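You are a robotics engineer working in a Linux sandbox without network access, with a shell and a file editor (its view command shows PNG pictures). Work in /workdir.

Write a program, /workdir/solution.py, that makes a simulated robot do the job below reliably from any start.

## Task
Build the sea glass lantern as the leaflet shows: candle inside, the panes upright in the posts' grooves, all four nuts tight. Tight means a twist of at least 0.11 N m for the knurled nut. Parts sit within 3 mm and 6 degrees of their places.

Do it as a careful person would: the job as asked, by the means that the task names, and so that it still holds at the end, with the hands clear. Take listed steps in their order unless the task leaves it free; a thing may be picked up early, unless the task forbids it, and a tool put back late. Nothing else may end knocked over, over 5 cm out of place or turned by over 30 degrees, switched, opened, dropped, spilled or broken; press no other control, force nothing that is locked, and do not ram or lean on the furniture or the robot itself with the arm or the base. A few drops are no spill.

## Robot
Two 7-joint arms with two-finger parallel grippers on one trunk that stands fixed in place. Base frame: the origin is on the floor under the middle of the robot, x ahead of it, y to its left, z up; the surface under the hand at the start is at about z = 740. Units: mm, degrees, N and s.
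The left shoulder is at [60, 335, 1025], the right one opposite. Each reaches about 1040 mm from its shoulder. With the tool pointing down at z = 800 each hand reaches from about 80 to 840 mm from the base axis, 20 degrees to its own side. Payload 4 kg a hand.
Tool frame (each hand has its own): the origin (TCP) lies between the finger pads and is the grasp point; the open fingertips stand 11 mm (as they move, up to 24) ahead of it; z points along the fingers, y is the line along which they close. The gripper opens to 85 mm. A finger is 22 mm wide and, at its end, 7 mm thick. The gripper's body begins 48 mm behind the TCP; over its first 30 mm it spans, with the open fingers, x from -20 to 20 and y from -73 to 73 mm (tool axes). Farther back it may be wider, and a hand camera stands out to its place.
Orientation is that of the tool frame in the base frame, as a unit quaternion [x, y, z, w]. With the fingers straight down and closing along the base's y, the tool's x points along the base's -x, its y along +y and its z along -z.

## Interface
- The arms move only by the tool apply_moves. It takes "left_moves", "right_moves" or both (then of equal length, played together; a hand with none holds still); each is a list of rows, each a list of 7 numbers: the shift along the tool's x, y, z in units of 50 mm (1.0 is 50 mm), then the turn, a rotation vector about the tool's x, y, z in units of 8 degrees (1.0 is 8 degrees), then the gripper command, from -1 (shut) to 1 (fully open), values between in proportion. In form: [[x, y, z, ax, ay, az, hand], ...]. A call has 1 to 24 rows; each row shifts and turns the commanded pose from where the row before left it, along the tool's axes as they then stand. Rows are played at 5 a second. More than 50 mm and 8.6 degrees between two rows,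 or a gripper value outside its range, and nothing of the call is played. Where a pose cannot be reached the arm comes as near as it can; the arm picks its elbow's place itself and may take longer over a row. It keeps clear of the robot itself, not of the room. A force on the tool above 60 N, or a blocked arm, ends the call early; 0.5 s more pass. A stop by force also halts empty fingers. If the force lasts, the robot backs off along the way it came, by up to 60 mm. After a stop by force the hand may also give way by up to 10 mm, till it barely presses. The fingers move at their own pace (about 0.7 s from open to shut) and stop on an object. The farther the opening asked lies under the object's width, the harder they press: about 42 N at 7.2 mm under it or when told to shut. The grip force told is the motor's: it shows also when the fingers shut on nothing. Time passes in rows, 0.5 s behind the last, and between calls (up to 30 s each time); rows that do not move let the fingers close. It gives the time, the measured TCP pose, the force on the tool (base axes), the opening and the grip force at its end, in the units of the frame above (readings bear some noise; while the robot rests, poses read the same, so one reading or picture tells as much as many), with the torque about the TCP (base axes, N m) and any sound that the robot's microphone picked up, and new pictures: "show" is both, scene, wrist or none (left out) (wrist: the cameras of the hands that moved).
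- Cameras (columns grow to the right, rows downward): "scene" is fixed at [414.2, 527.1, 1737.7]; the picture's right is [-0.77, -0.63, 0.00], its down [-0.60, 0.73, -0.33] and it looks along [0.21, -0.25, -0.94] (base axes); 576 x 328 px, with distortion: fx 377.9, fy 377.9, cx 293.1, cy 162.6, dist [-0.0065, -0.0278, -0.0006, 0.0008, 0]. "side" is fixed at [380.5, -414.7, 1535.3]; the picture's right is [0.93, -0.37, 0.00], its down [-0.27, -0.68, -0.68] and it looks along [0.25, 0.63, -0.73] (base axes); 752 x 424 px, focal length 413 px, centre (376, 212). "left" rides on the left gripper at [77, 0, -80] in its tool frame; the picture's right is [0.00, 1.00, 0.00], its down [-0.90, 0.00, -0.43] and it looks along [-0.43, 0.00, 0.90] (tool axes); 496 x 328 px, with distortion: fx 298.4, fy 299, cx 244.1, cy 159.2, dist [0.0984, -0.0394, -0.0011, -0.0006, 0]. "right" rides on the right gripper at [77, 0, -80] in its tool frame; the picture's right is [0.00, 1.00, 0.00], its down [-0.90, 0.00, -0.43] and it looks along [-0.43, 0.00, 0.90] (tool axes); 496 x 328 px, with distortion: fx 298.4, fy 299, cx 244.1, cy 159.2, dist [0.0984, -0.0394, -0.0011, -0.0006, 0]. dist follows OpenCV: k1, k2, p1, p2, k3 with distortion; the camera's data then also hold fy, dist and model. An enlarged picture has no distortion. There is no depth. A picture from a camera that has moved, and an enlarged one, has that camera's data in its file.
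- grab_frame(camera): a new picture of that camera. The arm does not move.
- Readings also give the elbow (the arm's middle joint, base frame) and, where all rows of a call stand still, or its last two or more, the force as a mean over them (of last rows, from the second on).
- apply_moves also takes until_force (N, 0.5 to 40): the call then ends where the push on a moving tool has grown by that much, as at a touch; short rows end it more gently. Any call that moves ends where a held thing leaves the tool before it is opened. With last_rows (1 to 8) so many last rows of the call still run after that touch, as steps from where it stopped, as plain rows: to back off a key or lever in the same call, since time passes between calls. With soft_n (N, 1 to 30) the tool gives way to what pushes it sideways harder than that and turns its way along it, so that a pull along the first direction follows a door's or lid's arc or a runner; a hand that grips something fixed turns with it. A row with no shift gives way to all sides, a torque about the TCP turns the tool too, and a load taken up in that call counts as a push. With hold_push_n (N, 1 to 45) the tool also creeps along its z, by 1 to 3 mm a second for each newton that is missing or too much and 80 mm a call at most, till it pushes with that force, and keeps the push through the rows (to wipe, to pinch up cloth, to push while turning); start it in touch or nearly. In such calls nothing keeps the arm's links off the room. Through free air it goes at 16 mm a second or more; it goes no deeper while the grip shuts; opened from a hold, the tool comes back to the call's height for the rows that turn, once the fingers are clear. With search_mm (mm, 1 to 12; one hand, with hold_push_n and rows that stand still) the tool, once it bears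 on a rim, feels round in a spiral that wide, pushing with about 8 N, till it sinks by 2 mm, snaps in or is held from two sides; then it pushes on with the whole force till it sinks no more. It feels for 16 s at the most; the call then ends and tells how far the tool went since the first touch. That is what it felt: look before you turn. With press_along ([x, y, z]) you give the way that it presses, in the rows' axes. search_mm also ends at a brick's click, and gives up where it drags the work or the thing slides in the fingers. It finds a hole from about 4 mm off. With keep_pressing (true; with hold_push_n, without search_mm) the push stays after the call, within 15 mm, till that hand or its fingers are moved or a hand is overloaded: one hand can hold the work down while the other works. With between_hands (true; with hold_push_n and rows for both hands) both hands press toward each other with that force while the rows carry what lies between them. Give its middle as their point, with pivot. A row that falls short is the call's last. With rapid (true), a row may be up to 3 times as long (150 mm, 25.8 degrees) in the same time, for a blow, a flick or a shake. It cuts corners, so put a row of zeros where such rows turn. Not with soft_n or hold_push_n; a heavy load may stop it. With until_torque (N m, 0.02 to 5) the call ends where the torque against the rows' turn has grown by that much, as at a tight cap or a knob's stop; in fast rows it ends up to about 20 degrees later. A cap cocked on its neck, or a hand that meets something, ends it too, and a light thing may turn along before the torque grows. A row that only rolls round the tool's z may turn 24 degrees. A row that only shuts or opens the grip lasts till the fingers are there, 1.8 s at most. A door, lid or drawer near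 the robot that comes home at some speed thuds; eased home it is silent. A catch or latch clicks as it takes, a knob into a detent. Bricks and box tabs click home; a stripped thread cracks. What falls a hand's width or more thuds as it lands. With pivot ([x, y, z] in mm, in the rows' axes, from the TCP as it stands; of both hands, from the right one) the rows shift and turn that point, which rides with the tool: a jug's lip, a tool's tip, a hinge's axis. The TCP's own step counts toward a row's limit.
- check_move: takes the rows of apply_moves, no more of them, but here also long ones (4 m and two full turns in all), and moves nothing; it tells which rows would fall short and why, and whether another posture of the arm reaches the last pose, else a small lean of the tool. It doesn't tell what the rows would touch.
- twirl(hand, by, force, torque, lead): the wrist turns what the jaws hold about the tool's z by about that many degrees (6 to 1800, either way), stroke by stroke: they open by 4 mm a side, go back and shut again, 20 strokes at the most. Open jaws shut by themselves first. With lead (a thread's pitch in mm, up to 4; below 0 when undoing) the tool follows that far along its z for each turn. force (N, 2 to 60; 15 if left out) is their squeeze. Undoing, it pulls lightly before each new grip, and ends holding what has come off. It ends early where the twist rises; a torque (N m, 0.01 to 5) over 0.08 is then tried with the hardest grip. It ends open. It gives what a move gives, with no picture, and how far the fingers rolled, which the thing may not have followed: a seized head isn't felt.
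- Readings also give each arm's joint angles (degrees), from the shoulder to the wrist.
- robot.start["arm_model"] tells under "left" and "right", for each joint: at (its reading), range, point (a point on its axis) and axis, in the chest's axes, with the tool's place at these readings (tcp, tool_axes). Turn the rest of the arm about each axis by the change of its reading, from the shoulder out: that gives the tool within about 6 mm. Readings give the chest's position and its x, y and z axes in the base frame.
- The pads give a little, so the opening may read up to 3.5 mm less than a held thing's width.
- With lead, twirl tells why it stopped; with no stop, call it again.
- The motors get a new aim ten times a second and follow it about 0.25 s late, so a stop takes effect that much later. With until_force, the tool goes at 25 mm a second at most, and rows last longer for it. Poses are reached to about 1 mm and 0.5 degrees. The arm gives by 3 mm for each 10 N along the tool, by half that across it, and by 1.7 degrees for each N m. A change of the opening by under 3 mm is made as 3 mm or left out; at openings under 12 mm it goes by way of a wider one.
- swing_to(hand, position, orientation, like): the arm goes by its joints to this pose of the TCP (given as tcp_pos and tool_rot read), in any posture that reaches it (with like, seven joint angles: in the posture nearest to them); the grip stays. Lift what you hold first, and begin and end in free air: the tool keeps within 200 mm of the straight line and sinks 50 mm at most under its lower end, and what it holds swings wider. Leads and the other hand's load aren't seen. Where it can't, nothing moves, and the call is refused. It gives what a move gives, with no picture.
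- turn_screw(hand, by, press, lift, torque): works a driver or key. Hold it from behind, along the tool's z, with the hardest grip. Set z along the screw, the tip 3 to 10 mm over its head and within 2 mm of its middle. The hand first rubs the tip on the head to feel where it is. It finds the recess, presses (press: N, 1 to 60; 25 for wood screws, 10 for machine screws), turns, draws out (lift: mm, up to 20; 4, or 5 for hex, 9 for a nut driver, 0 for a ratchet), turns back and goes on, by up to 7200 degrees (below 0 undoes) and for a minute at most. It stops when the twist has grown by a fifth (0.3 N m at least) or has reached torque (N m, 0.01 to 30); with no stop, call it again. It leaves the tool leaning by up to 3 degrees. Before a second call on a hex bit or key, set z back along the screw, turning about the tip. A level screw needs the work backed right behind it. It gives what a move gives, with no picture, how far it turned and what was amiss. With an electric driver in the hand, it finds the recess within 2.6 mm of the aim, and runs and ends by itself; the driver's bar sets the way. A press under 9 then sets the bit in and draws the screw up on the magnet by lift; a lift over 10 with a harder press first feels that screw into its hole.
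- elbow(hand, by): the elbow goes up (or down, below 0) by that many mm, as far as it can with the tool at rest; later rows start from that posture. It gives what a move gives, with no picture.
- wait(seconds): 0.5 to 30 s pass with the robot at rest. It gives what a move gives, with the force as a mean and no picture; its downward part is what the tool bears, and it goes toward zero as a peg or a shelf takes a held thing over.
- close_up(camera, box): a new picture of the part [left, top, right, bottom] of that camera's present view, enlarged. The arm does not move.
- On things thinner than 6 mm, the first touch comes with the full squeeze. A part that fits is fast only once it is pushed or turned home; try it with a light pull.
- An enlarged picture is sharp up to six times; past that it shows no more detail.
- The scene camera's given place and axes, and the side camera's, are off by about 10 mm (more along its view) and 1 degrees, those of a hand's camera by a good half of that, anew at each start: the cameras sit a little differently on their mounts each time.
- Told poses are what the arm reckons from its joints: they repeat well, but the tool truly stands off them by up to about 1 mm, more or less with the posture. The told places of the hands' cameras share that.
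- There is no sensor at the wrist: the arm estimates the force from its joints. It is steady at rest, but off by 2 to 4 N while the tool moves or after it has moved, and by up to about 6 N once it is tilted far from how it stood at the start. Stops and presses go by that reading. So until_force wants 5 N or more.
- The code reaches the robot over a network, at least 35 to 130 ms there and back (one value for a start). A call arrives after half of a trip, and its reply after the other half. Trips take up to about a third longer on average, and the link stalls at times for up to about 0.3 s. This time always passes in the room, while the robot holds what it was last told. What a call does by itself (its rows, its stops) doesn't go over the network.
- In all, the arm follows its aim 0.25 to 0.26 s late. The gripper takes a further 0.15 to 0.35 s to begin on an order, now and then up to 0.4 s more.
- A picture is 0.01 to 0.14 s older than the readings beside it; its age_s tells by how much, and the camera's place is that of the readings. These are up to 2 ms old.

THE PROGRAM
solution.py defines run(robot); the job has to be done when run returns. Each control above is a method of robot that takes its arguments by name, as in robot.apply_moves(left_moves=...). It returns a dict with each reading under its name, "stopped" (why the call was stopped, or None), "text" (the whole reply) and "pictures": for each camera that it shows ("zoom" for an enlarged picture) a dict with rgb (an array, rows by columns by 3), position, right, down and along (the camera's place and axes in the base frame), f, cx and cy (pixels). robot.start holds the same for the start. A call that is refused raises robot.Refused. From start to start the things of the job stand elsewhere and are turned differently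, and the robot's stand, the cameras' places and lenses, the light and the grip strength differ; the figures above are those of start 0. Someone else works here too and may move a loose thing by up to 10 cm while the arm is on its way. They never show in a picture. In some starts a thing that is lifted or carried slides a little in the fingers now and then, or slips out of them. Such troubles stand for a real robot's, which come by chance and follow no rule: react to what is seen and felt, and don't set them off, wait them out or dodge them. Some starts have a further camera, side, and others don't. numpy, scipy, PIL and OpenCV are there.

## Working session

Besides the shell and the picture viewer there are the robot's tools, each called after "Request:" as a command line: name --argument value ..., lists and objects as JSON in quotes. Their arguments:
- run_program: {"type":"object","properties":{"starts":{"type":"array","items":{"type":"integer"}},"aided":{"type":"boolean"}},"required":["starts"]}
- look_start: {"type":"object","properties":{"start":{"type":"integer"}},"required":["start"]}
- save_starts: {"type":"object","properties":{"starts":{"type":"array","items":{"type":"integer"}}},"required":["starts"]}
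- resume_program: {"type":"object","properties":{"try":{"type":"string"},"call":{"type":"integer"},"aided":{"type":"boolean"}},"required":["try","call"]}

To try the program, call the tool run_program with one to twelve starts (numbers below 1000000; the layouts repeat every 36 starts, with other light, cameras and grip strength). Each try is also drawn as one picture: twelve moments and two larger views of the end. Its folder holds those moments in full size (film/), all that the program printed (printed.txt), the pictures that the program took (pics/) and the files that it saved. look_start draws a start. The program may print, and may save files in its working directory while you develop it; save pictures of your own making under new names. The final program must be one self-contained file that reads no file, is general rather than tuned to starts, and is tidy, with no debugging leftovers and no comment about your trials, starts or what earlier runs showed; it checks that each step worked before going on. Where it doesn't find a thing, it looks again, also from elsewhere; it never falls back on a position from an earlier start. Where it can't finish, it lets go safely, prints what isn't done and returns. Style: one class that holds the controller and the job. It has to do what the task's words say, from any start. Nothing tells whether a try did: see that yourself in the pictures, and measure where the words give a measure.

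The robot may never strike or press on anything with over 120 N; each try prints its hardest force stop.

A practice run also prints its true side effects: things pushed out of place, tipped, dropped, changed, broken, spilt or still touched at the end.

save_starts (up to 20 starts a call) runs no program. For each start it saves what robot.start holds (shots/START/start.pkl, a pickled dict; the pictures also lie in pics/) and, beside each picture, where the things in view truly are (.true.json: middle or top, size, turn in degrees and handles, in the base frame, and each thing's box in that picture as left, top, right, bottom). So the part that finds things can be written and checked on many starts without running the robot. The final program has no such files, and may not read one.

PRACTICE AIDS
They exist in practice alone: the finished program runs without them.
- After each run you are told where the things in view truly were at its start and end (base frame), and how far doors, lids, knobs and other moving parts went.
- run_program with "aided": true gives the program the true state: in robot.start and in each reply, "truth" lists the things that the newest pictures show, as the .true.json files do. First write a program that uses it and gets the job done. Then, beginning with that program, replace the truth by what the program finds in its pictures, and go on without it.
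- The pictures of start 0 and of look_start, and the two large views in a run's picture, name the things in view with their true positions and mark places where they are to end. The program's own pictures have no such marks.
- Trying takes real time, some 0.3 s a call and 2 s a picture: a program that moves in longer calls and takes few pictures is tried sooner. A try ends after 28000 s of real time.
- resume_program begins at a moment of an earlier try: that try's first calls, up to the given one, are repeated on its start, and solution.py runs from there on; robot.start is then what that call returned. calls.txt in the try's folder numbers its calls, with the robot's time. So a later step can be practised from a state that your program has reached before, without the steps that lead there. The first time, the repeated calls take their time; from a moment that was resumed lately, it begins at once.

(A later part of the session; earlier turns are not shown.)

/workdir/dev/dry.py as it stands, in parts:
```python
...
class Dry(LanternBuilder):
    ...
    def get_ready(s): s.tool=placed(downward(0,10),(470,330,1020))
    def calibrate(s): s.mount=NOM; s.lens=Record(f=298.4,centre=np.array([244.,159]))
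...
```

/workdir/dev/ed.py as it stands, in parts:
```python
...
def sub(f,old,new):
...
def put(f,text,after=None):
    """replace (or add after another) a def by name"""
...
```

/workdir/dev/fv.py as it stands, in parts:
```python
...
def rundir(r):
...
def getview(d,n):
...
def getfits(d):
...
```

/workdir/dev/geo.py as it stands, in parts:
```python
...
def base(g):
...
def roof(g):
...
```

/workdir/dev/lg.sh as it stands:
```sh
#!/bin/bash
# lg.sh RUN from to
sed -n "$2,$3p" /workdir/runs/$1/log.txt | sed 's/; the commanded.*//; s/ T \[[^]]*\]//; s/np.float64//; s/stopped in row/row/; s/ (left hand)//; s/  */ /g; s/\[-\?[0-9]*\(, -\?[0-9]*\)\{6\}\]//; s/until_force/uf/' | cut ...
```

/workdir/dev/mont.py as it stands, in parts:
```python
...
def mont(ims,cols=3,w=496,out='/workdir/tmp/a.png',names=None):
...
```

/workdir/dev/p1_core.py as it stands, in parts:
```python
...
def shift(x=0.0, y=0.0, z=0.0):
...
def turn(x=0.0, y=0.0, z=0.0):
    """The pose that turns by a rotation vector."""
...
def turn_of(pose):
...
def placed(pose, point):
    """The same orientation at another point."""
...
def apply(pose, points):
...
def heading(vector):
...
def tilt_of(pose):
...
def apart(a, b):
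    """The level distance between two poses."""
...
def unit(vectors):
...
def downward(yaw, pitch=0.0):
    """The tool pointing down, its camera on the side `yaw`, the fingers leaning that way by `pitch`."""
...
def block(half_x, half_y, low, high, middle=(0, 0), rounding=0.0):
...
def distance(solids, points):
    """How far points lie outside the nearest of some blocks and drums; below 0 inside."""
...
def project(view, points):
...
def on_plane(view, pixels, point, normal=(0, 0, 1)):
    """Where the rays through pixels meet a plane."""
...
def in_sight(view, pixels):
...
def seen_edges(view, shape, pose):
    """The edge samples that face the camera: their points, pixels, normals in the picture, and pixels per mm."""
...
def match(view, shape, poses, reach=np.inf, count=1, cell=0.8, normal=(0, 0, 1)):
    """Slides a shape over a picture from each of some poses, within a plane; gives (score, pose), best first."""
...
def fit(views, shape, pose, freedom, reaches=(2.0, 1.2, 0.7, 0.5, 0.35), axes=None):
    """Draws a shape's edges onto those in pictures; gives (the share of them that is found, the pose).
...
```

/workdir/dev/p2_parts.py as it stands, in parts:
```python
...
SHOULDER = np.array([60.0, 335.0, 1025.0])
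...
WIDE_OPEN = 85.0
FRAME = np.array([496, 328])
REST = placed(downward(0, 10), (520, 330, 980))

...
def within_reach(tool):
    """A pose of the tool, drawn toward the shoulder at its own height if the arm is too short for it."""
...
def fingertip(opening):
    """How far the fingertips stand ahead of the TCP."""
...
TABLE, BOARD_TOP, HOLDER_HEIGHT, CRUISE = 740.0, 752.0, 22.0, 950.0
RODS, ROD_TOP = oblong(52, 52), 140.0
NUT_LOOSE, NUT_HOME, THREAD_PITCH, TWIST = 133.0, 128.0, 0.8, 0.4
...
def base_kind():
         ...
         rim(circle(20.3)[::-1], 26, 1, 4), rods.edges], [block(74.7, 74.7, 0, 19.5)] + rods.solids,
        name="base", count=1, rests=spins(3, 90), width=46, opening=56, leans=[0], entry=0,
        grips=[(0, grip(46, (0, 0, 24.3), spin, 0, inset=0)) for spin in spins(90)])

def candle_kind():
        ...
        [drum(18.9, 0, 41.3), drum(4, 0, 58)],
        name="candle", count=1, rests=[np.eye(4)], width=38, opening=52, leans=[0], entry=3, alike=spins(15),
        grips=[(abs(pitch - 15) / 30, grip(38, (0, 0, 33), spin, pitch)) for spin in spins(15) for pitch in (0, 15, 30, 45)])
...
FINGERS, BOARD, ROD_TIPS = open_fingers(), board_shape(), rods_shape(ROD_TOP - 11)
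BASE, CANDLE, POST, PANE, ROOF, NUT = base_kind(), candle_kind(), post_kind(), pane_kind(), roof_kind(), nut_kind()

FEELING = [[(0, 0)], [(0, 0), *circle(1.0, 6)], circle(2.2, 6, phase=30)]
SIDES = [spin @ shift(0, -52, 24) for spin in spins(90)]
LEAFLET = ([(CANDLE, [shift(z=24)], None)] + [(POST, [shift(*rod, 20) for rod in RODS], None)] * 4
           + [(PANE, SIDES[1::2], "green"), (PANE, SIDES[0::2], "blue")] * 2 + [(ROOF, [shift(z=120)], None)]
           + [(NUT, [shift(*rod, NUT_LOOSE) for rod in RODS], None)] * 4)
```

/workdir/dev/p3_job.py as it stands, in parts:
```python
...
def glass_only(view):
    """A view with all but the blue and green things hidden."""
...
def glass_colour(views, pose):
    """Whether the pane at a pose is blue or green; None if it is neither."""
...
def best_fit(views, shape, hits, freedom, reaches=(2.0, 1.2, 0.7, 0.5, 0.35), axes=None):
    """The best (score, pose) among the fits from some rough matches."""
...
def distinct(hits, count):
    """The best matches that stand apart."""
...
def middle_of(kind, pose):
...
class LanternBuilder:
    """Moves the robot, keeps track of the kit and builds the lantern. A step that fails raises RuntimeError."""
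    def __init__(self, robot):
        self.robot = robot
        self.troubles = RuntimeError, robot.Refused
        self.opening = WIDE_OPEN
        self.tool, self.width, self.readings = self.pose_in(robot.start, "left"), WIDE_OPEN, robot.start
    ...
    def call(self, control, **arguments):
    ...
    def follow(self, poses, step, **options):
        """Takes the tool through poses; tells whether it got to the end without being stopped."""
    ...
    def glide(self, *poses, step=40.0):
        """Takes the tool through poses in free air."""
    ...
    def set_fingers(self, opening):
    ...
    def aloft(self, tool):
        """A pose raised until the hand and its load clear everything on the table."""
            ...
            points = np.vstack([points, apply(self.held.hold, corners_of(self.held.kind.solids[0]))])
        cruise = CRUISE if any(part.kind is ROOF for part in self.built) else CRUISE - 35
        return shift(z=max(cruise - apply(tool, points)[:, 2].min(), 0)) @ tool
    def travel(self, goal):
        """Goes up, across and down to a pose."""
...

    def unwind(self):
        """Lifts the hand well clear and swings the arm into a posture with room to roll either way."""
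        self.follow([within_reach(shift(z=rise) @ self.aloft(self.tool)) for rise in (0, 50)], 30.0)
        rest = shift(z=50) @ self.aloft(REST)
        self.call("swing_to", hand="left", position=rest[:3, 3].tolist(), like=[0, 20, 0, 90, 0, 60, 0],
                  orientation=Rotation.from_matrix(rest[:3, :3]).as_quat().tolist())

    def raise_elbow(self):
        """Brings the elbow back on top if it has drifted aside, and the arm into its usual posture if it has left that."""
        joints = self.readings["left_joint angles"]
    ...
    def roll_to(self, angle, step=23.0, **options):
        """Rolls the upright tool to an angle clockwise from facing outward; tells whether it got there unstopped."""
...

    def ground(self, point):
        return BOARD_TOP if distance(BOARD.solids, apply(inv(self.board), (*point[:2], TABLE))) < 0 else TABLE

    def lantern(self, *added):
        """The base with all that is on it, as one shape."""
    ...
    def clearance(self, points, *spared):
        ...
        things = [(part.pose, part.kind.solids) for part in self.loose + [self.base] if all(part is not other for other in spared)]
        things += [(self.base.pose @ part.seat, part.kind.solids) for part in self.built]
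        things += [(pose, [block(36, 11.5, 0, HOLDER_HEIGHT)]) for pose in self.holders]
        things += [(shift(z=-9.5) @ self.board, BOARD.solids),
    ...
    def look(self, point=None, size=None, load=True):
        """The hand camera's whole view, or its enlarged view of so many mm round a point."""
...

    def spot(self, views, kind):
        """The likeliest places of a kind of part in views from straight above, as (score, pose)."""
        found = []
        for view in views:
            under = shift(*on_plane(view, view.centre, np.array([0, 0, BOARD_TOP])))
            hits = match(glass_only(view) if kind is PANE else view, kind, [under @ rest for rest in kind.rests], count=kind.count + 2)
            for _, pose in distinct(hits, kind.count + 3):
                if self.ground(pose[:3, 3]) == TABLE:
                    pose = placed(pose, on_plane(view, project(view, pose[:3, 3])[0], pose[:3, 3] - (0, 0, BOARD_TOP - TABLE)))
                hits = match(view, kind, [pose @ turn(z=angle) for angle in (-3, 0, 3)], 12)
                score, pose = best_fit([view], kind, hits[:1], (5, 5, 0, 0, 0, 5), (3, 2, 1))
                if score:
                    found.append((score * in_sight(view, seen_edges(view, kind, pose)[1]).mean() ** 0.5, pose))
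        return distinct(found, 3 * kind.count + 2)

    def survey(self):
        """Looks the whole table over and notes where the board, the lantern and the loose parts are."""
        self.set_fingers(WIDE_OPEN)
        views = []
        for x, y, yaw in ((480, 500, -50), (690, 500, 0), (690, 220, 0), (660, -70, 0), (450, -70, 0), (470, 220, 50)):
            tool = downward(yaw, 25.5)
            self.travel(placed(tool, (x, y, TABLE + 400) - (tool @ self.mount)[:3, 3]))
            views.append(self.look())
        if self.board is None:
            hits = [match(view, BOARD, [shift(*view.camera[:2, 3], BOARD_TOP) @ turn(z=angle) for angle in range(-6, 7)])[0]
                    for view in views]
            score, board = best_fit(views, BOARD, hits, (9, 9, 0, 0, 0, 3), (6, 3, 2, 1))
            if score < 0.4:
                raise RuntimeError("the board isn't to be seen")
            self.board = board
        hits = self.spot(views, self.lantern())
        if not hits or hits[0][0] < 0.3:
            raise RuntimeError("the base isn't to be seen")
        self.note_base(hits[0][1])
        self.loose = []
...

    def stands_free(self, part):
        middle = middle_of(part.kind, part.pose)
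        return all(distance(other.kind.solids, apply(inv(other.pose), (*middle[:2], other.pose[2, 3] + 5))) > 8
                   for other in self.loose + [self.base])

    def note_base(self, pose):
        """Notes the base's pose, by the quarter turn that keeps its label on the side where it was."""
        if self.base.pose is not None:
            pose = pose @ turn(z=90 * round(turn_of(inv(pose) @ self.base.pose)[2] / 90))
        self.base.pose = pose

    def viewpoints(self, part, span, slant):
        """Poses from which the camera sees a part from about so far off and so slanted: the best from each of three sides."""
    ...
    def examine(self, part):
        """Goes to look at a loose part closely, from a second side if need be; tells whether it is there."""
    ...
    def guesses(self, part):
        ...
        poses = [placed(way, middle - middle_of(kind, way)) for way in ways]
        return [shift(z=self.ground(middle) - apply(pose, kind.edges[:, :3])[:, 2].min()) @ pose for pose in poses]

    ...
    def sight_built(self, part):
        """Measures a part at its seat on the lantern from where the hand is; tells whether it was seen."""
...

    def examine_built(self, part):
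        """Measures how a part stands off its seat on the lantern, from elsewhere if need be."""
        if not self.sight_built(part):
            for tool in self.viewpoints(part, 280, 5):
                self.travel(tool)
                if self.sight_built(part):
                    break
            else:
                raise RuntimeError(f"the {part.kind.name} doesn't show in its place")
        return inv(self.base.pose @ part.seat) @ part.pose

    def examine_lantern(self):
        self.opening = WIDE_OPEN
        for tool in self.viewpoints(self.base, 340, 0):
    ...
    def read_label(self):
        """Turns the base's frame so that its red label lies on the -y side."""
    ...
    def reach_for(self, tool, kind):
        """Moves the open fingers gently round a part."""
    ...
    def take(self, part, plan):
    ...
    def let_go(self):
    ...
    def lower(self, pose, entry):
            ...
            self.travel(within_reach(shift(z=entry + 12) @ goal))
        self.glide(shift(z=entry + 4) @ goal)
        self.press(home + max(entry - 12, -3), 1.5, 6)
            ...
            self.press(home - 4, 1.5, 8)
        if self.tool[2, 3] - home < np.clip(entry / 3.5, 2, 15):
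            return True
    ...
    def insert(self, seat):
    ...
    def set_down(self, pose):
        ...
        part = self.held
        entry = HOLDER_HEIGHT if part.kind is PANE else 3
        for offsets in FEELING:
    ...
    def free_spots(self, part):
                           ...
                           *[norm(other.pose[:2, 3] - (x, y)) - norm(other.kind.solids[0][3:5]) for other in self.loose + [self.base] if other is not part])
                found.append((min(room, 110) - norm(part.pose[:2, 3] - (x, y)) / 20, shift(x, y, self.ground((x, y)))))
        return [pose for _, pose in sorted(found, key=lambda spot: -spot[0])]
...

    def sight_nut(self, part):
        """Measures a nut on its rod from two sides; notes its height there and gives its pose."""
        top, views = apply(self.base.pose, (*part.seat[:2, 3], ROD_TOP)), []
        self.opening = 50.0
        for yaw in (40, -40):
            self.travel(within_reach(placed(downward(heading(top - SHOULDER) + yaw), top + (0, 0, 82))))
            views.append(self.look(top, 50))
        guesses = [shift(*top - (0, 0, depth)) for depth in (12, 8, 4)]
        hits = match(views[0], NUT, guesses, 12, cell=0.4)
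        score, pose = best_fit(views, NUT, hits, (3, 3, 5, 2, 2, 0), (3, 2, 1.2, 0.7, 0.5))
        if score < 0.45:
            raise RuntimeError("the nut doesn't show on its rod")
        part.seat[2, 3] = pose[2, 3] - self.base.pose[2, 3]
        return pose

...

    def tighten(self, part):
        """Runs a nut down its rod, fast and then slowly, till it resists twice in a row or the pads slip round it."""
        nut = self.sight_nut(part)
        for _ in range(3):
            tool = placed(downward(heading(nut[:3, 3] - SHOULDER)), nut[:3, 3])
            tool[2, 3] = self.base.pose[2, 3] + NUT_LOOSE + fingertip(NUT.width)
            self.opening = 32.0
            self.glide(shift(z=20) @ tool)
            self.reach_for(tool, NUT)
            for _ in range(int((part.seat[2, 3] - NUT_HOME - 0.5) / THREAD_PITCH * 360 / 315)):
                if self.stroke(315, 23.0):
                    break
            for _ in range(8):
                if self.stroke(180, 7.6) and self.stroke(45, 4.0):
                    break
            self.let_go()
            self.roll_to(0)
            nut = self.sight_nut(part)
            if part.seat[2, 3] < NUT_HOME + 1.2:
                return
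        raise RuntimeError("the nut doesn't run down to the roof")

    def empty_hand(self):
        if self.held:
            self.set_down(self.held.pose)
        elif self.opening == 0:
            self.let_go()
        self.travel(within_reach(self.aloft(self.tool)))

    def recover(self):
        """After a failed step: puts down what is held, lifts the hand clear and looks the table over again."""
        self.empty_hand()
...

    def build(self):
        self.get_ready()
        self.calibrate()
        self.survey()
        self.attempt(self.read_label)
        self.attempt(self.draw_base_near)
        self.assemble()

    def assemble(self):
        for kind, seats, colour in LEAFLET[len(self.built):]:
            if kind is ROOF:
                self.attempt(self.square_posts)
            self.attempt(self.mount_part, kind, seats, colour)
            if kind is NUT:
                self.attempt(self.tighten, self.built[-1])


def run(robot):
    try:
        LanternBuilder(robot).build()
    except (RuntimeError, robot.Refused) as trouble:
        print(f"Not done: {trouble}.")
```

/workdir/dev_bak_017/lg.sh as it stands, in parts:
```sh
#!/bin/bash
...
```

View /workdir/tmp/a.png

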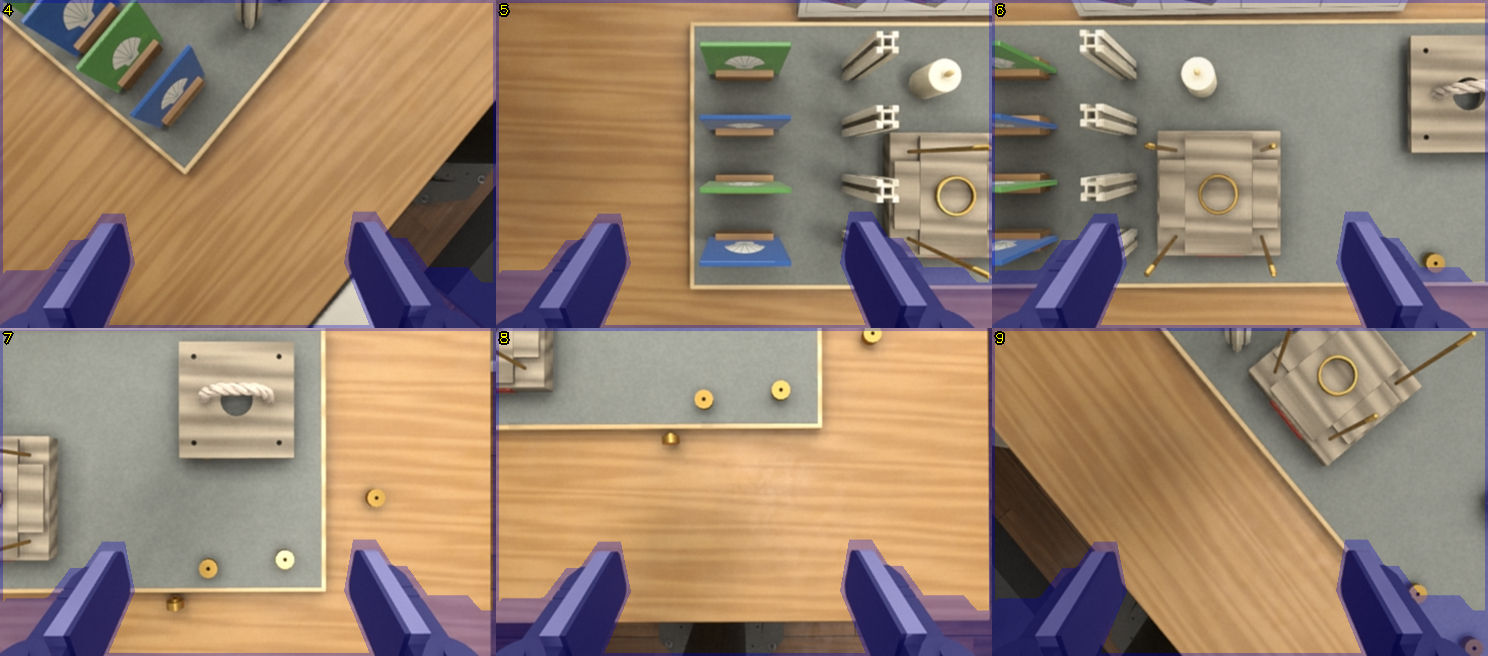

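```bash
cd /workdir; n=$(grep -n "fingers' way" runs/025_start100/log.txt | head -1 | cut -d: -f1); dev/lg.sh 025_start100 $((n-12)) $((n+1)) 200; grep "= base" runs/025_start100/log.txt | tail -1; ls runs/025_start100 | grep -v "^v"; ls runs/025_start100/film
```

```text
 497.4 .332 apply 14 [689.4 267. 974.8] F [0.6, 0.9, -0.5] w 50.4 0.1  
 497.4 = sight_nut nut v [136, 137] 0.88 [689.65 266.96 885.31] y-0.0 t0.2 TRUE [689.0, 267.0] 885.0 69.0 0
 497.4 > mount_part nut rt543
 497.4 > examine nut rt543
 499.5 .334 apply 7 [569.9 100.4 975. ] F [0.0, 0.4, -0.8] w 50.4 0.2  
 499.5 = sight nut v [138] 0.93 [550.25 116.19 752. ] y-2.5 t0.0 TRUE [550.0, 116.0] 752.0 120.0 0
 499.5 = plan ('3.0', 'pick', '[550.25 116.19 778.24] y-32.5 t180.0', 'place', '[588.9 238.87 911.67] y-44.5 t180.0', 'lean', (0.0))
 499.5 > take nut rt546
 502.6 .336 apply 7 [550.7 116.8 838.1] F [0.3, -1.1, -0.2] w 36.3 0.1  
 502.6 = sight nut v [139] 0.93 [550. 116.47 752. ] y-3.7 t0.0 TRUE [550.0, 116.0] 752.0 120.0 0
 503.7 .338 apply 2 [548.5 115.6 815.3] F [-3.1, -1.8, 3.8] w 36.3 0.7  
 505.0 .339 apply 8 {'uf': 8} [547.3 114.9 810.8] F [-4.1, -0.1, 1.4] w 36.3 0.3  row 4: TOUCH
 505.0 !! take something is in the fingers' way at the nut
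 505.0 !! mount_part something is in the fingers' way at the nut
 652.5  = base [654.78 203.36 752.  ] y-74.3 t0.0
calls.txt
film
film.png
fits.pk
log.txt
pics
printed.txt
solution.py
state107.pk
state130.pk
state153.pk
state176.pk
state205.pk
state229.pk
state252.pk
state284.pk
state308.pk
state333.pk
state353.pk
state373.pk
state394.pk
state40.pk
state414.pk
state61.pk
state84.pk
00_0s.png
01_26s.png
02_72s.png
03_96s.png
04_121s.png
05_154s.png
06_204s.png
07_261s.png
08_340s.png
09_426s.png
10_542s.png
11_678s.png
```

```bash
cd /workdir; n=$(grep -n "take candle" runs/025_start102/log.txt | head -1 | cut -d: -f1); dev/lg.sh 025_start102 $((n+1)) $((n+24)) 170; python3 dev/sl.py '025_*' | cut -c1-260
```

```text
 61.1 .31 apply 9 [748.4 226.2 856.4] F [0.3, 0.1, 2.5] w 52.4 0.0  
 61.1 = sight candle v [18] 0.92 [748.98 225.82 752. ] y0.0 t0.0 TRUE [749.0, 226.0] 752.0 -96.0 0
 62.2 .33 apply 2 [749.3 225.7 833.6] F [-0.5, 1.1, 0.4] w 52.4 0.0  
 64.4 .34 apply 8 {'uf': 8} [749.1 225.2 796.2] F [0.5, 1.9, 1.3] w 52.4 0.2  
 66.3 .35 apply 1 [749.2 225.6 796.7] F [0.6, 0.7, 0.4] w 37.6 33.6  
 68.2 .36 apply 6 [749.1 225.6 832.8] F [-0.3, 0.6, -1.0] w 37.2 33.0  
 68.2 = gauge candle v [19] 0.80 [748.09 226.04 783.2 ] y0.0 t0.4 TRUE [748.0, 226.0] 783.0 -94.0 0
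 68.2 = slid candle [-0.57 0.08 4.91] [-0.06 -0.41 -0. ] foot [-0.8 0.11 4.9 ]
 68.2 > insert candle rt126
 71.5 .39 apply 10 [614.5 330.4 964.3] F [0.4, -0.8, -1.2] w 37.2 33.5  
 71.5 = gauge candle v [21] 0.77 [614.03 330.75 913.49] y12.3 t3.9 TRUE [614.0, 330.0] 915.0 -81.0 1
 71.5 = slid candle [ 0.17 0.02 -0.09] [ 0. -0.19 -0. ] foot [ 0.05 0.02 -0.1 ]
 71.5 = sight_lantern ? v [22] 0.79 [604.48 297.33 751.91] y87.4 t0.0 TRUE [606.0, 297.0] 752.0 87.0 0
 71.5 = sight_lantern ? v [23, 24] 0.89 [604.42 297.32 752.04] y87.5 t0.0 TRUE [606.0, 297.0] 752.0 87.0 0
 71.5 = moved [0.03 0.18 0.12] 0.08 True
 73.9 .44 apply 6 [604.9 296.6 840.5] F [1.1, 1.4, 0.8] w 37.2 33.6  
 75.0 .45 apply 2 [605.4 297.6 832.2] F [0.7, 0.7, 2.1] w 37.2 32.9  
 76.8 .46 apply 7 {'uf': 6} [606. 297.3 829.3] F [0.9, 1.2, 3.0] w 37.2 34.4  row 6: TOUCH
 78.0 .47 apply 3 [605.7 297.5 840.2] F [0.0, 1.0, 0.0] w 37.2 33.7  
 80.0 .49 apply 6 [615. 330.3 964.9] F [-0.2, 1.3, -0.4] w 37.2 33.2  
 80.0 = gauge candle v [26] 0.74 [614.36 330.61 911.83] y12.2 t1.7 TRUE [615.0, 330.0] 911.0 -81.0 0
 80.0 = slid candle [ 0.91 -0. 3.59] [-0.03 -1.47 0. ] foot [-0.03 0.01 3.55]
 80.0 = sight_lantern ? v [27] 0.80 [604.89 297.28 752.03] y87.5 t0.0 TRUE [606.0, 297.0] 752.0 87.0 0
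 80.0 = sight_lantern ? v [28, 29] 0.88 [604.72 297.26 752.1 ] y87.5 t0.0 TRUE [606.0, 297.0] 752.0 87.0 0
025_start100  ca:0,1 po:0,0 po:0,0 po:0,0 po:0,0 pa:0,0 pa:0 pa:0,0 pa:1,1 pa:0,0 ro:0,0 nu(1.3):0,0,
025_start101  ca:1,0 po:0,3 po:-1,-1 po:0,0 po:5,7 pa:1,1 pa:0,0 pa:0,0 pa:0,3 ro:0,0 ro:0,5 nu(2.8):-1,-1 nu(2.8):0,0 nu(1.1):LOST@36 nu(1.1):0,0 nu(1.1):0,0,
025_start102  ca:5,5,9,14 po:1,0 po:0,0 po:0,0 po:0,6 pa:0,1 pa:0,1 pa:0,0 pa:0,6 ro:0,0 ro:0,0 ro:0,0,
025_start103  ca:0,0 po:0,0 po:0,0 po:0,0 po:0,0 pa:0,-1 pa:0,1 pa:0,0 pa:0,0 ro:0,0 nu(2.9):0,0,0 nu(2.0):0,0,0 nu(2.9):0,0,0 nu(2.3):1,0,1,
025_start104  ca:0,0 po:0,0 po:0,0 po:0,0 po:0,0 pa:0,0 pa:0,0 pa:0,0 pa:0,0 ro:0,0 ro:0,1 ro:0,0,
025_start107  ca:0,0 po:0,0 po:0,0 po:0,0,
025_start42  ca:0,0 po:0,0 po:0,-1 po:0,0 po:0,0 pa:0,0 pa:0,0 pa:1,1 pa:0,1 ro:0,0 ro:0,1 ro:1,0,
025_start60  ca:0,1 po:0,0 po:0,0 po:0,0 po:0,0 pa:0,0 pa:0,1 pa:0,0 pa:0,1 ro:0,1 nu(2.9):0,0 nu(2.5):0,0 nu(2.1):0,0 nu(1.2):0 nu(1.2):LOST@36 nu(1.2):LOST@36 nu(2.9):0 nu(2.1):0,LOST@213 nu(2.9):0,LOST@159
025_start81  nu(1.2):0 ca:0,0 po:0,0 po:0,0 po:0,0,
025_start94  ca:0,0 po:0,0 po:0,0 po:0,0 po:0,0 pa:0,4 pa:LOST@36 pa:0,0 pa:0,3 pa:0,0 ro:0,0 nu(1.6):0 nu(1.1):1,r,r nu(2.8):0,0,1 nu(1.1):0,0,0 nu(1.1):0 nu(1.1):1 nu(1.1):0,LOST@168 nu(2.8):0,LOST@208 nu(1.1):0,0,
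```

```bash
cd /workdir; grep -h "= sight nut" runs/02[345]_*/log.txt | awk '{s=$7; if (s<0.8) print}' | sed 's/  */ /g' | cut -c1-130 | head -50; grep -h "= sight nut" runs/02[345]_*/log.txt | wc -l
```

```text
 449.4 = sight nut v [130] 0.79 [ 599.38 -168.43 740. ] y-3.5 t0.0 TRUE [599.0, -170.0] 740.0 51.0 0
 54.9 = sight nut v [10] 0.67 [519.19 18.39 751.3 ] y166.2 t90.0 TRUE [513.0, 19.0] 736.0 -86.0 90
 223.3 = sight nut v [60] 0.68 [519.18 18.99 751.3 ] y-178.8 t90.0 TRUE [513.0, 19.0] 736.0 -86.0 90
 272.1 = sight nut v [67] 0.67 [519.39 18.88 751.3 ] y-177.8 t90.0 TRUE [513.0, 19.0] 736.0 -86.0 90
 321.4 = sight nut v [74] 0.67 [519.5 19.01 751.3 ] y123.1 t90.0 TRUE [513.0, 19.0] 736.0 -86.0 90
 372.7 = sight nut v [81] 0.68 [519.55 18.62 751.3 ] y-110.8 t90.0 TRUE [513.0, 19.0] 736.0 -86.0 90
 475.2 = sight nut v [147] 0.77 [447.56 259.92 752. ] y179.0 t180.0 TRUE [447.0, 260.0] 740.0 123.0 180
 482.7 = sight nut v [148] 0.79 [447.32 259.65 752. ] y178.6 t180.0 TRUE [447.0, 260.0] 740.0 123.0 180
 511.6 = sight nut v [150] 0.66 [435.1 96.75 751.3 ] y37.7 t90.0 TRUE [440.0, 99.0] 736.0 -60.0 90
 565.4 = sight nut v [158] 0.42 [828.97 298.26 751.3 ] y172.2 t90.0 TRUE [668.0, 195.0] 885.0 154.0 0
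 573.1 = sight nut v [159] 0.38 [847.5 299.88 751.3 ] y70.9 t90.0 TRUE [668.0, 195.0] 885.0 154.0 0
 580.1 = sight nut v [160] 0.52 [855.25 260.91 751.3 ] y116.6 t90.0 TRUE [668.0, 195.0] 885.0 154.0 0
 582.0 = sight nut v [161] 0.50 [856.05 260.93 751.3 ] y-81.8 t90.0 TRUE [668.0, 195.0] 885.0 154.0 0
 624.0 = sight nut v [168] 0.65 [436.45 94.5 751.3 ] y-149.5 t90.0 TRUE [441.0, 97.0] 736.0 -59.0 90
 626.0 = sight nut v [169] 0.65 [436.24 94.24 751.3 ] y-151.4 t90.0 TRUE [441.0, 97.0] 736.0 -59.0 90
 677.4 = sight nut v [177] 0.73 [451.49 105.99 752. ] y-179.7 t180.0 TRUE [452.0, 106.0] 740.0 -85.0 180
 682.2 = sight nut v [178] 0.72 [451.19 106.47 752. ] y-179.5 t180.0 TRUE [452.0, 106.0] 740.0 -85.0 180
 700.3 = sight nut v [180] 0.75 [440.43 99.5 752. ] y-179.9 t180.0 TRUE [440.0, 99.0] 740.0 -85.0 180
 763.2 = sight nut v [189] 0.73 [445.16 99.28 752. ] y180.0 t180.0 TRUE [445.0, 99.0] 740.0 -120.0 180
 450.1 = sight nut v [129] 0.79 [ 591.56 -154.94 752. ] y179.7 t180.0 TRUE [591.0, -155.0] 740.0 15.0 180
 483.3 = sight nut v [132] 0.79 [555.49 -23.08 763.3 ] y24.6 t90.0 TRUE [560.0, -21.0] 748.0 119.0 90
 608.5 = sight nut v [180] 0.79 [447.96 220.68 752. ] y-176.8 t180.0 TRUE [447.0, 220.0] 740.0 -10.0 180
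 642.8 = sight nut v [183] 0.68 [434.94 97.25 751.3 ] y31.6 t90.0 TRUE [439.0, 100.0] 736.0 121.0 90
 666.9 = sight nut v [186] 0.74 [432.71 60.02 751.3 ] y0.2 t90.0 TRUE [438.0, 60.0] 736.0 90.0 90
78
```

```bash
cd /workdir; cp -r dev dev_bak_025; cd dev; cat > /tmp/e1.py <<'EOF'
from ed import *
sub(B,'''FEELING = [[(0, 0)]''','''OVERVIEWS = [[(580, 570, 0), (690, 460, 0), (590, 340, 0), (690, 220, 0), (560, 110, 0), (660, -60, 0), (490, -120, 0)],
             [(560, -250, -30), (430, 0, 0), (470, 220, 50), (750, 150, 0), (750, 400, 0), (480, 500, -50), (560, 720, 20)]]
FEELING = [[(0, 0)]''')
sub(C,'''        self.robot = robot
''','''        self.robot = robot
        self.troubles = RuntimeError, robot.Refused
''')
sub(C,"cruise = CRUISE if any(part.kind is ROOF for part in self.built) else CRUISE - 35","cruise = CRUISE if self.has_roof() else CRUISE - 35")
put(C,'''
    def unwind(self):
        """Lifts the hand well clear and swings the arm into a posture with room to roll either way."""
        self.follow([within_reach(shift(z=rise) @ self.aloft(self.tool)) for rise in (0, 50)], 30.0)
        rest = shift(z=50) @ self.aloft(REST)
        with suppress(self.robot.Refused):
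            self.call("swing_to", hand="left", position=rest[:3, 3].tolist(), like=[0, 20, 0, 90, 0, 60, 0],
                      orientation=Rotation.from_matrix(rest[:3, :3]).as_quat().tolist())
''')
sub(C,'''    def ground(self, point):
        return BOARD_TOP if''','''    def has_roof(self):
        return any(part.kind is ROOF for part in self.built)

    def ground(self, point, kind):
        """The height at which a loose part of a kind rests at a place; a nut may have fallen on the roof."""
        if kind is NUT and self.has_roof() and np.abs(apply(inv(self.base.pose), (*point[:2], 0))[:2]).max() < 70:
            return self.base.pose[2, 3] + NUT_HOME
        return BOARD_TOP if''')
sub(C,'''        things += [(self.base.pose @ part.seat, part.kind.solids) for part in self.built]
''','''        things += [(self.base.pose @ part.seat, ROOFED if part.kind is ROOF else part.kind.solids) for part in self.built]
''')
sub(B,'''
OVERVIEWS = [[''','''ROOFED = [block(70, 70, -120, 5.7), ROOF.solids[1]]

OVERVIEWS = [[''')
put(C,'''
    def spot(self, views, kind):
        """The likeliest places of a kind of part in views from straight above, as (score, pose)."""
        found, levels = [], [BOARD_TOP] + [BOARD_TOP + NUT_HOME] * (kind is NUT and self.has_roof())
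        for view, level in product(views, levels):
            under = [shift(*view.camera[:2, 3], level) @ rest for rest in kind.rests]
            hits = match(glass_only(view) if kind is PANE else view, kind, under, count=kind.count + 2)
            for _, pose in distinct(hits, kind.count + 3):
                foot, drop = pose[:3, 3], level - self.ground(pose[:3, 3], kind)
                pose = placed(pose, on_plane(view, project(view, foot)[0], foot - (0, 0, drop)))
                hits = match(view, kind, [pose @ turn(z=angle) for angle in (-3, 0, 3) if abs(drop) < 20], 12)
                score, pose = best_fit([view], kind, hits[:1], (5, 5, 0, 0, 0, 5), (3, 2, 1))
                if score:
                    found.append((score * in_sight(view, seen_edges(view, kind, pose)[1]).mean() ** 0.5, pose))
        return distinct(found, 3 * kind.count + 2)
''')
put(C,'''
    def survey(self):
        """Looks the table over, from more places if something is missing, and notes where everything is."""
        self.set_fingers(WIDE_OPEN)
        views = []
        for stations in OVERVIEWS:
            for x, y, yaw in stations:
                tool = downward(yaw, 25.5)
                self.travel(within_reach(placed(tool, (x, y, TABLE + 400) - (tool @ self.mount)[:3, 3])))
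                views.append(self.look())
            found = self.find_board(views) and self.find_lantern(views)
            if found and self.find_loose(views):
                return
        if not found:
            raise RuntimeError("the base isn't to be seen on its board")
''')
put(C,'''
    def find_board(self, views):
        if self.board is None:
            turns = [turn(z=angle) for angle in range(-6, 7)]
            hits = [match(view, BOARD, shift(*view.camera[:2, 3], BOARD_TOP) @ turns)[0] for view in views]
            score, board = best_fit(views, BOARD, hits, (9, 9, 0, 0, 0, 3), (6, 3, 2, 1))
            self.board = board if score > 0.4 else None
        return self.board is not None
''','survey')
put(C,'''
    def find_lantern(self, views):
        """Notes the base's pose, by the quarter turn that keeps its label where it was; tells whether it was seen."""
        score, pose = max(self.spot(views, self.lantern()), key=lambda hit: hit[0], default=(0.0, None))
        if score > 0.3:
            quarters = 0 if self.base.pose is None else round(turn_of(inv(pose) @ self.base.pose)[2] / 90)
            self.base.pose = pose @ turn(z=90 * quarters)
        return score > 0.3
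''','find_board')
put(C,'''
    def find_loose(self, views):
        """Notes the parts that aren't on the lantern yet; tells whether all of them were seen."""
        self.loose = []
        for kind in (ROOF, PANE, POST, CANDLE, NUT):
            missing = kind.count - sum(part.kind is kind for part in self.built)
            for score, pose in self.spot(views, kind) if missing else []:
                part = Record(kind=kind, pose=pose, colour=glass_colour(views, pose) if kind is PANE else None)
                if missing and score > 0.3 and (kind is not PANE or part.colour) and self.stands_free(part):
                    if score > (0.7 if kind is NUT else 0.5) or self.examine(part) and self.stands_free(part):
                        self.loose.append(part)
                        missing -= 1
        self.holders += [part.pose for part in self.loose
                         if part.kind is PANE and all(apart(part.pose, holder) > 10 for holder in self.holders)]
        return len(self.loose + self.built) == len(LEAFLET)
''','find_lantern')
put(C,'''
    def stands_free(self, part):
        """Whether a part that seems to show stands before the leaflet, and where no other is known to be."""
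        middle, others = middle_of(part.kind, part.pose), [(other.kind, other.pose) for other in self.loose]
        if part.pose[2, 3] > BOARD_TOP + 100:
            others += [(NUT, self.base.pose @ other.seat) for other in self.built if other.kind is NUT]
        else:
            others.append((BASE, self.base.pose))
        return apply(inv(self.board), middle)[0] < 175 and all(
            distance(kind.solids, apply(inv(pose), (*middle[:2], pose[2, 3] + 5))) > 8 for kind, pose in others)
''')
drop(C,'note_base')
sub(C,"self.ground(middle) -","self.ground(middle, kind) -")
sub(C,"self.ground((x, y))","self.ground((x, y), part.kind)")
put(C,'''
    def examine_built(self, part):
        """Measures how a part stands off its seat on the lantern, from farther off if need be."""
        if part.kind is ROOF or not self.sight_built(part):
            part.pose, self.opening = self.base.pose @ part.seat, WIDE_OPEN
            for tool in self.viewpoints(part, 280, 5):
                self.travel(tool)
                if self.sight_built(part):
                    break
            else:
                raise RuntimeError(f"the {part.kind.name} doesn't show in its place")
        return inv(self.base.pose @ part.seat) @ part.pose
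''')
sub(C,"if self.tool[2, 3] - home < np.clip(entry / 3.5, 2, 15):","if self.tool[2, 3] - home < min(entry / 3.5 or 15, 15):")
sub(C,"self.glide(shift(z=entry + 4) @ goal)","self.glide(shift(z=max(entry + 4, 10)) @ goal)")
sub(B,"leans=[0], entry=3,","leans=[0], entry=0,")
sub(C,"entry = HOLDER_HEIGHT if part.kind is PANE else 3","entry = HOLDER_HEIGHT if part.kind is PANE else 0")
EOF
PYTHONPATH=. python3 /tmp/e1.py; grep -n "def lower" -A18 p3_job.py
```

```text
530:    def lower(self, pose, entry):
531-        """Lowers the held part to a pose, into a place that begins `entry` above it; backs out if it lands too high."""
532-        goal = pose @ inv(self.held.hold)
533-        home = goal[2, 3]
534-        if apart(self.tool, goal) > 8:
535-            self.travel(within_reach(shift(z=entry + 12) @ goal))
536-        self.glide(shift(z=max(entry + 4, 10)) @ goal)
537-        self.press(home + max(entry - 12, -3), 1.5, 6)
538-        if 2 < self.tool[2, 3] - home < entry - 6:
539-            self.press(home + 6, 5.0, 12)
540-            self.press(home - 4, 1.5, 8)
541-        if self.tool[2, 3] - home < min(entry / 3.5 or 15, 15):
542-            return True
543-        self.glide(shift(z=home + entry + 12 - self.tool[2, 3]) @ self.tool, step=10.0)
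544-        return False
545-
546-    def insert(self, seat):
547-        """Brings the held part to its seat on the lantern, feeling round for the way in if it lands on something."""
548-        part, entry = self.held, self.held.kind.entry
```

```bash
cd /workdir/dev; cat > /tmp/e2.py <<'EOF'
from ed import *
sub(C,"if self.tool[2, 3] - home < min(entry / 3.5 or 15, 15):","if not entry or self.tool[2, 3] - home < min(entry / 3.5, 15):")
put(C,'''
    def mount_part(self, kind, seats, colour):
        """Takes a loose part of a kind, the highest or else the farthest, to one of some seats that is still free."""
        seats = [seat for seat in seats if all(part.kind is not kind or apart(part.seat, seat) > 1 for part in self.built)]
        choice = [part for part in self.loose if part.kind is kind and part.colour == colour]
        if not choice:
            raise RuntimeError(f"no loose {kind.name} is to be seen")
        part = max(choice, key=lambda part: (is_on_roof(part), norm(part.pose[:2, 3] - SHOULDER[:2])))
        part.seat = min(seats, key=lambda seat: apart(self.base.pose @ seat, part.pose))
        if apart(self.base.pose @ part.seat, part.pose) > 6 or tilt_of(part.pose) > 20:
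            self.seat_part(part, self.plan_mounting(part, seats))
        if kind is NUT:
            self.tighten(part)
        self.loose = [other for other in self.loose if other is not part]
        self.built.append(part)
''')
put(C,'''
    def plan_mounting(self, part, seats):
        """The way to take a part to one of some seats, after setting it down otherwise where there is none."""
        kind = part.kind
        for _ in range(5):
            if not self.examine(part):
                raise RuntimeError(f"the {kind.name} isn't where it was")
            plan = self.plan(part, [self.base.pose @ seat @ spin for seat in seats for spin in kind.alike], kind.entry)
            if plan:
                return plan
            self.shift_over(part)
        raise RuntimeError(f"the {kind.name} doesn't come to lie so that it can be mounted")
''','mount_part')
put(C,'''
    def seat_part(self, part, plan):
        """Puts a part on the lantern, and looks whether it sits right; if not, lifts it and puts it in anew."""
        kind, part.seat = part.kind, inv(self.base.pose) @ plan.goal
        for _ in range(3):
            self.take(part, plan)
            try:
                self.insert(part.seat)
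            except RuntimeError:
                if self.held or apart(self.tool, self.base.pose @ part.seat) > 30:
                    raise
                self.let_go()
            off = self.examine_built(part)
            if norm((middle_of(kind, off) - middle_of(kind, turn()))[:2]) < 3.2 and (kind is not ROOF or tilt_of(off) < 1):
                return
            plan.lean, plan.up = turn(), (0, 0, 36)
        raise RuntimeError(f"the {kind.name} doesn't sit right")
''','plan_mounting')
put(C,'''
def is_on_roof(part):
    return part.pose[2, 3] > BOARD_TOP + 100
''','size_of')
sub(C,"        if part.pose[2, 3] > BOARD_TOP + 100:\n","        if is_on_roof(part):\n")
put(C,'''
    def sight_nut(self, part):
        """Measures a nut on its rod from two sides; gives how far it stands above the roof."""
        top, views = apply(self.base.pose, (*part.seat[:2, 3], ROD_TOP)), []
        self.opening = 50.0
        for yaw in (40, -40):
            self.travel(within_reach(placed(downward(heading(top - SHOULDER) + yaw), top + (0, 0, 82))))
            views.append(self.look(top, 50))
        hits = match(views[0], NUT, [shift(*top - (0, 0, depth)) for depth in (12, 8, 4)], 12, cell=0.4)
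        score, part.pose = best_fit(views, NUT, hits, (3, 3, 5, 2, 2, 0), (3, 2, 1.2, 0.7, 0.5))
        if score < 0.45 or part.pose[2, 3] < self.base.pose[2, 3] + NUT_HOME - 1.5:
            raise RuntimeError("the nut doesn't show upright on its rod")
        return part.pose[2, 3] - self.base.pose[2, 3] - NUT_HOME
''')
put(C,'''
    def tighten(self, part):
        """Runs a nut down its rod, fast and then slowly, till it resists twice in a row or the pads slip round it."""
        gap = self.sight_nut(part)
        for _ in range(3):
            tool = placed(downward(heading(part.pose[:3, 3] - SHOULDER)), part.pose[:3, 3])
            tool[2, 3] = self.base.pose[2, 3] + NUT_LOOSE + fingertip(NUT.width)
            self.opening = 32.0
            self.glide(shift(z=20) @ tool)
            self.reach_for(tool, NUT)
            for _ in range(int((gap - 0.5) / THREAD_PITCH * 360 / 315)):
                if self.stroke(315, 23.0):
                    break
            for _ in range(8):
                if self.stroke(180, 7.6) and self.stroke(45, 4.0):
                    break
            self.let_go()
            self.roll_to(0)
            gap = self.sight_nut(part)
            if gap < 1.2:
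                return
        raise RuntimeError("the nut doesn't run down to the roof")
''')
drop(C,'recover'); drop(C,'attempt')
put(C,'''
    def empty_hand(self):
        """Puts back what is held, lets go and lifts the hand clear."""
        if self.held:
            self.set_down(self.held.pose)
        elif self.opening == 0:
            self.let_go()
        self.travel(within_reach(self.aloft(self.tool)))
''')
drop(C,'build')
put(C,'''
    def assemble(self):
        """Looks how things stand and does the leaflet's steps that are still to be done."""
        if self.mount is None:
            self.get_ready()
            self.calibrate()
        self.empty_hand()
        self.survey()
        if not self.built:
            self.read_label()
            self.draw_base_near()
        for kind, seats, colour in LEAFLET[len(self.built):]:
            if kind is ROOF:
                self.square_posts()
            self.mount_part(kind, seats, colour)
''')
put(C,'''
    def build(self):
        """Does the job, taking it up again after each setback, and ends with the hand empty and clear."""
        for _ in range(SETBACKS):
            try:
                self.assemble()
                break
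            except self.troubles as trouble:
                print(f"Setback: {trouble}.")
        else:
            print("Not done:", ", ".join(kind.name for kind, _, _ in LEAFLET[len(self.built):]))
        with suppress(*self.troubles):
            self.empty_hand()
            self.travel(REST)
''','assemble')
put(C,'''
def run(robot):
    LanternBuilder(robot).build()
''')
sub(B,"FEELING = [[","SETBACKS = 25\nFEELING = [[")
sub(B,"REST = placed(downward(0, 10), (520, 330, 980))","REST = placed(downward(0, 10), (520, 330, 1000))")
EOF
PYTHONPATH=. python3 /tmp/e2.py; cat dry.py | head -60
```

```text
"""kinematic dry run on all layouts with vision stubbed"""
import sys,json,glob,pickle,time; sys.path.insert(0,'/workdir/dev')
from vt import NOM
from p3_job import *
def things(s):
    T={}
    for f in glob.glob(f'/workdir/shots/{s}/pics/*.true.json'):
        j=json.load(open(f))
        for t in (j if isinstance(j,list) else j['things']): T[(t['name'],tuple(t['centre']))]=t
    return list(T.values())
class Dry(LanternBuilder):
    def __init__(s,n):
        super().__init__(Record(start=pickle.load(open(f'/workdir/shots/{n}/start.pkl','rb')))); s.T=things(n); s.out=[]; s.n=0
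    def get_ready(s): s.tool=placed(downward(0,10),(470,330,1020))
    def calibrate(s): s.mount=NOM; s.lens=Record(f=298.4,centre=np.array([244.,159]))
    def follow(s,poses,step,**k): s.n+=len(s.rows(s.tool,poses,step))+2.5; s.tool=poses[-1]; s.width=max(s.opening,s.w if hasattr(s,'w') else 0); return True
    def picture(s,*a): return dict(rgb=np.zeros((324,496,3)),f=302.9,cx=248,cy=162)
    def survey(s,*a,**k):
        if s.board is not None: raise KeyError('resurvey')
        c=min(t['centre'] for t in s.T if 'post' in t['name']); s.board=shift(c[0]+105,c[1]-165,752)
        for t in s.T:
            for k in (BASE,CANDLE,POST,PANE,ROOF,NUT):
                if k.name in t['name']:
                    P=shift(*t['centre'][:2],t['foot_top_z'][0])@turn(z=90 if k is PANE else t.get('yaw') or 0)
                    if k is NUT:
                        P=P@turn(z=-90)@turn(y=t.get('tilt',0)); P=shift(z=max(740,t['foot_top_z'][0])-apply(P,k.edges[:,:3])[:,2].min())@P
                    if k is BASE: s.base.pose=P
                    else: s.loose.append(Record(kind=k,pose=P,colour=t['name'].split()[0] if k is PANE else None))
        s.holders=[p.pose for p in s.loose if p.kind is PANE]; s.b0=s.base.pose
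    def sight(s,*a,**k): return True
    sight_lantern=gauge=read_label=sight
    def examine_built(s,p): return np.eye(4)
    def raise_elbow(s): pass
    def attempt(s,f,*a): return f(*a)
    def tighten(s,part,*a):
        rod=part.seat[:2,3]
        t=placed(downward(0),apply(s.base.pose,(*rod,133+26+18)))
        if strain(t)==np.inf: s.out.append('NUTFAR%.0f'%norm(wrist_of(t)))
    def plan(s,part,*a):
        r=super().plan(part,*a); s.w=part.kind.width
        s.out.append(part.kind.name[:2]+('%.0f/%.0f'%(r.cost,180-tilt_of(r.grip))+('L%.0f'%abs(turn_of(r.lean)[0]) if abs(turn_of(r.lean)[0])>1 else '') if r else '--')); return r
if __name__=='__main__':
  for n in map(int,sys.argv[1:]) if sys.argv[1:] else range(36):
    d=Dry(n); t0=time.time()
    try: d.build()
    except (RuntimeError,KeyError) as e: d.out.append('FAIL %s'%e)
    print(n,'d%.0f>%.0f'%(apart(d.b0,d.base.pose),norm(d.base.pose[:2,3]-SHOULDER[:2])),' '.join(d.out),'%.0fs %.0fs'%(d.n/5,time.time()-t0),flush=True)
```

```bash
cd /workdir/dev; cat > /tmp/t1.py <<'EOF'
from fv import *
ims=[];names=[]
for r in ('023_start94','024_start94','025_start60','025_start94','025_start107'):
    d=rundir(r); seen=set()
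    for f in getfits(d):
        if f[7]=='nut' and f[6]=='sight' and abs(f[4][2,2])<0.5 and f[3]>0.55 and f[0][0] not in seen:
            seen.add(f[0][0]); v=getview(d,f[0][0]); P=f[4]; Q=P@shift(z=15)@turn(x=180)
            out=[]
            for X in (P,Q):
                X=match(v,NUT,[X],5,cell=0.4)[0][1]
                s,X=fit([v],NUT,X,(5,5,0,0,0,5),axes=shift(*middle_of(NUT,X))); out.append((round(s,2),len(seen_edges(v,NUT,X)[0])))
            sl=unit(v.camera[:3,3]-P[:3,3])
            print(r,v.n,out,'dir %.0f'%heading(P[:3,2]),'view.axis %.2f'%(sl@P[:3,2]))
            c=project(v,middle_of(NUT,P)); h=int(20*v.f/c[1]); x,y=c[0].astype(int)
            ims.append(cv2.resize(v.rgb[max(y-h,0):y+h,max(x-h,0):x+h],(200,200))); names.append(r[-3:]+' %d'%v.n)
mont(ims,7,200,names=names)
EOF
PYTHONPATH=. python3 /tmp/t1.py
```

```text
Traceback (most recent call last):
  File "/tmp/t1.py", line 1, in <module>
    from fv import *
  File "/workdir/dev/fv.py", line 3, in <module>
    from vt import *
  File "/workdir/dev/vt.py", line 2, in <module>
    from p1_core import *
  File "/workdir/dev/p1_core.py", line 10, in <module>
    import cv2
ModuleNotFoundError: No module named 'cv2'
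```

View /workdir/tmp/a.png

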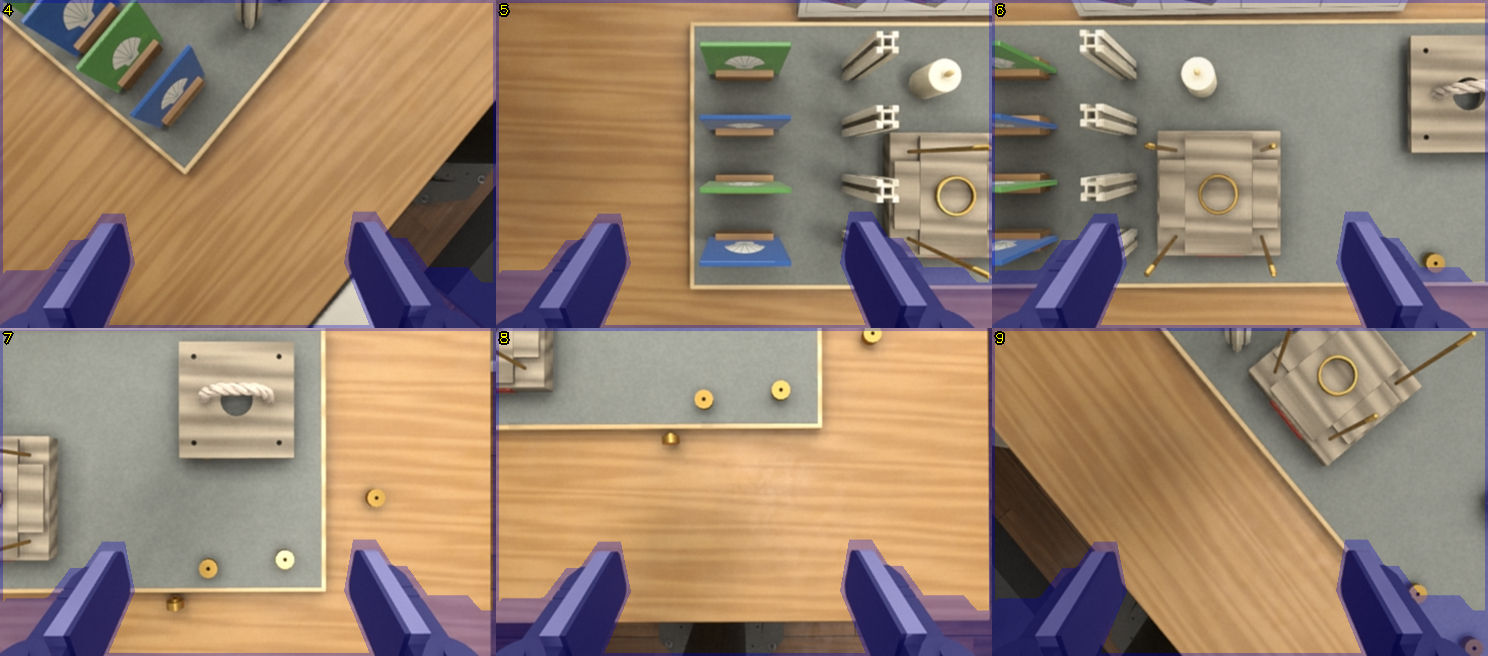

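```bash
cd /workdir/dev; python3 - < /tmp/t1.py
```

```text
025_start60 150 [(0.66, 161), (0.43, 191)] dir 30 view.axis 0.18
025_start60 151 [(0.82, 182), (0.45, 217)] dir 30 view.axis 0.45
025_start60 168 [(0.65, 160), (0.42, 191)] dir 31 view.axis 0.18
025_start60 169 [(0.65, 162), (0.42, 191)] dir 31 view.axis 0.18
025_start60 170 [(0.83, 182), (0.46, 216)] dir 31 view.axis 0.45
025_start94 132 [(0.79, 195), (0.53, 171)] dir 29 view.axis -0.22
025_start94 133 [(0.89, 172), (0.46, 244)] dir 30 view.axis 0.72
025_start94 183 [(0.68, 161), (0.44, 190)] dir 31 view.axis 0.17
025_start94 184 [(0.84, 180), (0.45, 218)] dir 30 view.axis 0.46
025_start94 186 [(0.74, 171), (0.43, 198)] dir -0 view.axis 0.28
025_start94 187 [(0.86, 171), (0.42, 243)] dir -1 view.axis 0.84
025_start107 10 [(0.67, 202), (0.37, 175)] dir -176 view.axis -0.26
025_start107 60 [(0.68, 203), (0.37, 175)] dir -176 view.axis -0.26
025_start107 67 [(0.67, 203), (0.39, 175)] dir -176 view.axis -0.27
025_start107 74 [(0.67, 203), (0.37, 175)] dir -176 view.axis -0.26
025_start107 81 [(0.68, 202), (0.37, 175)] dir -176 view.axis -0.26
```

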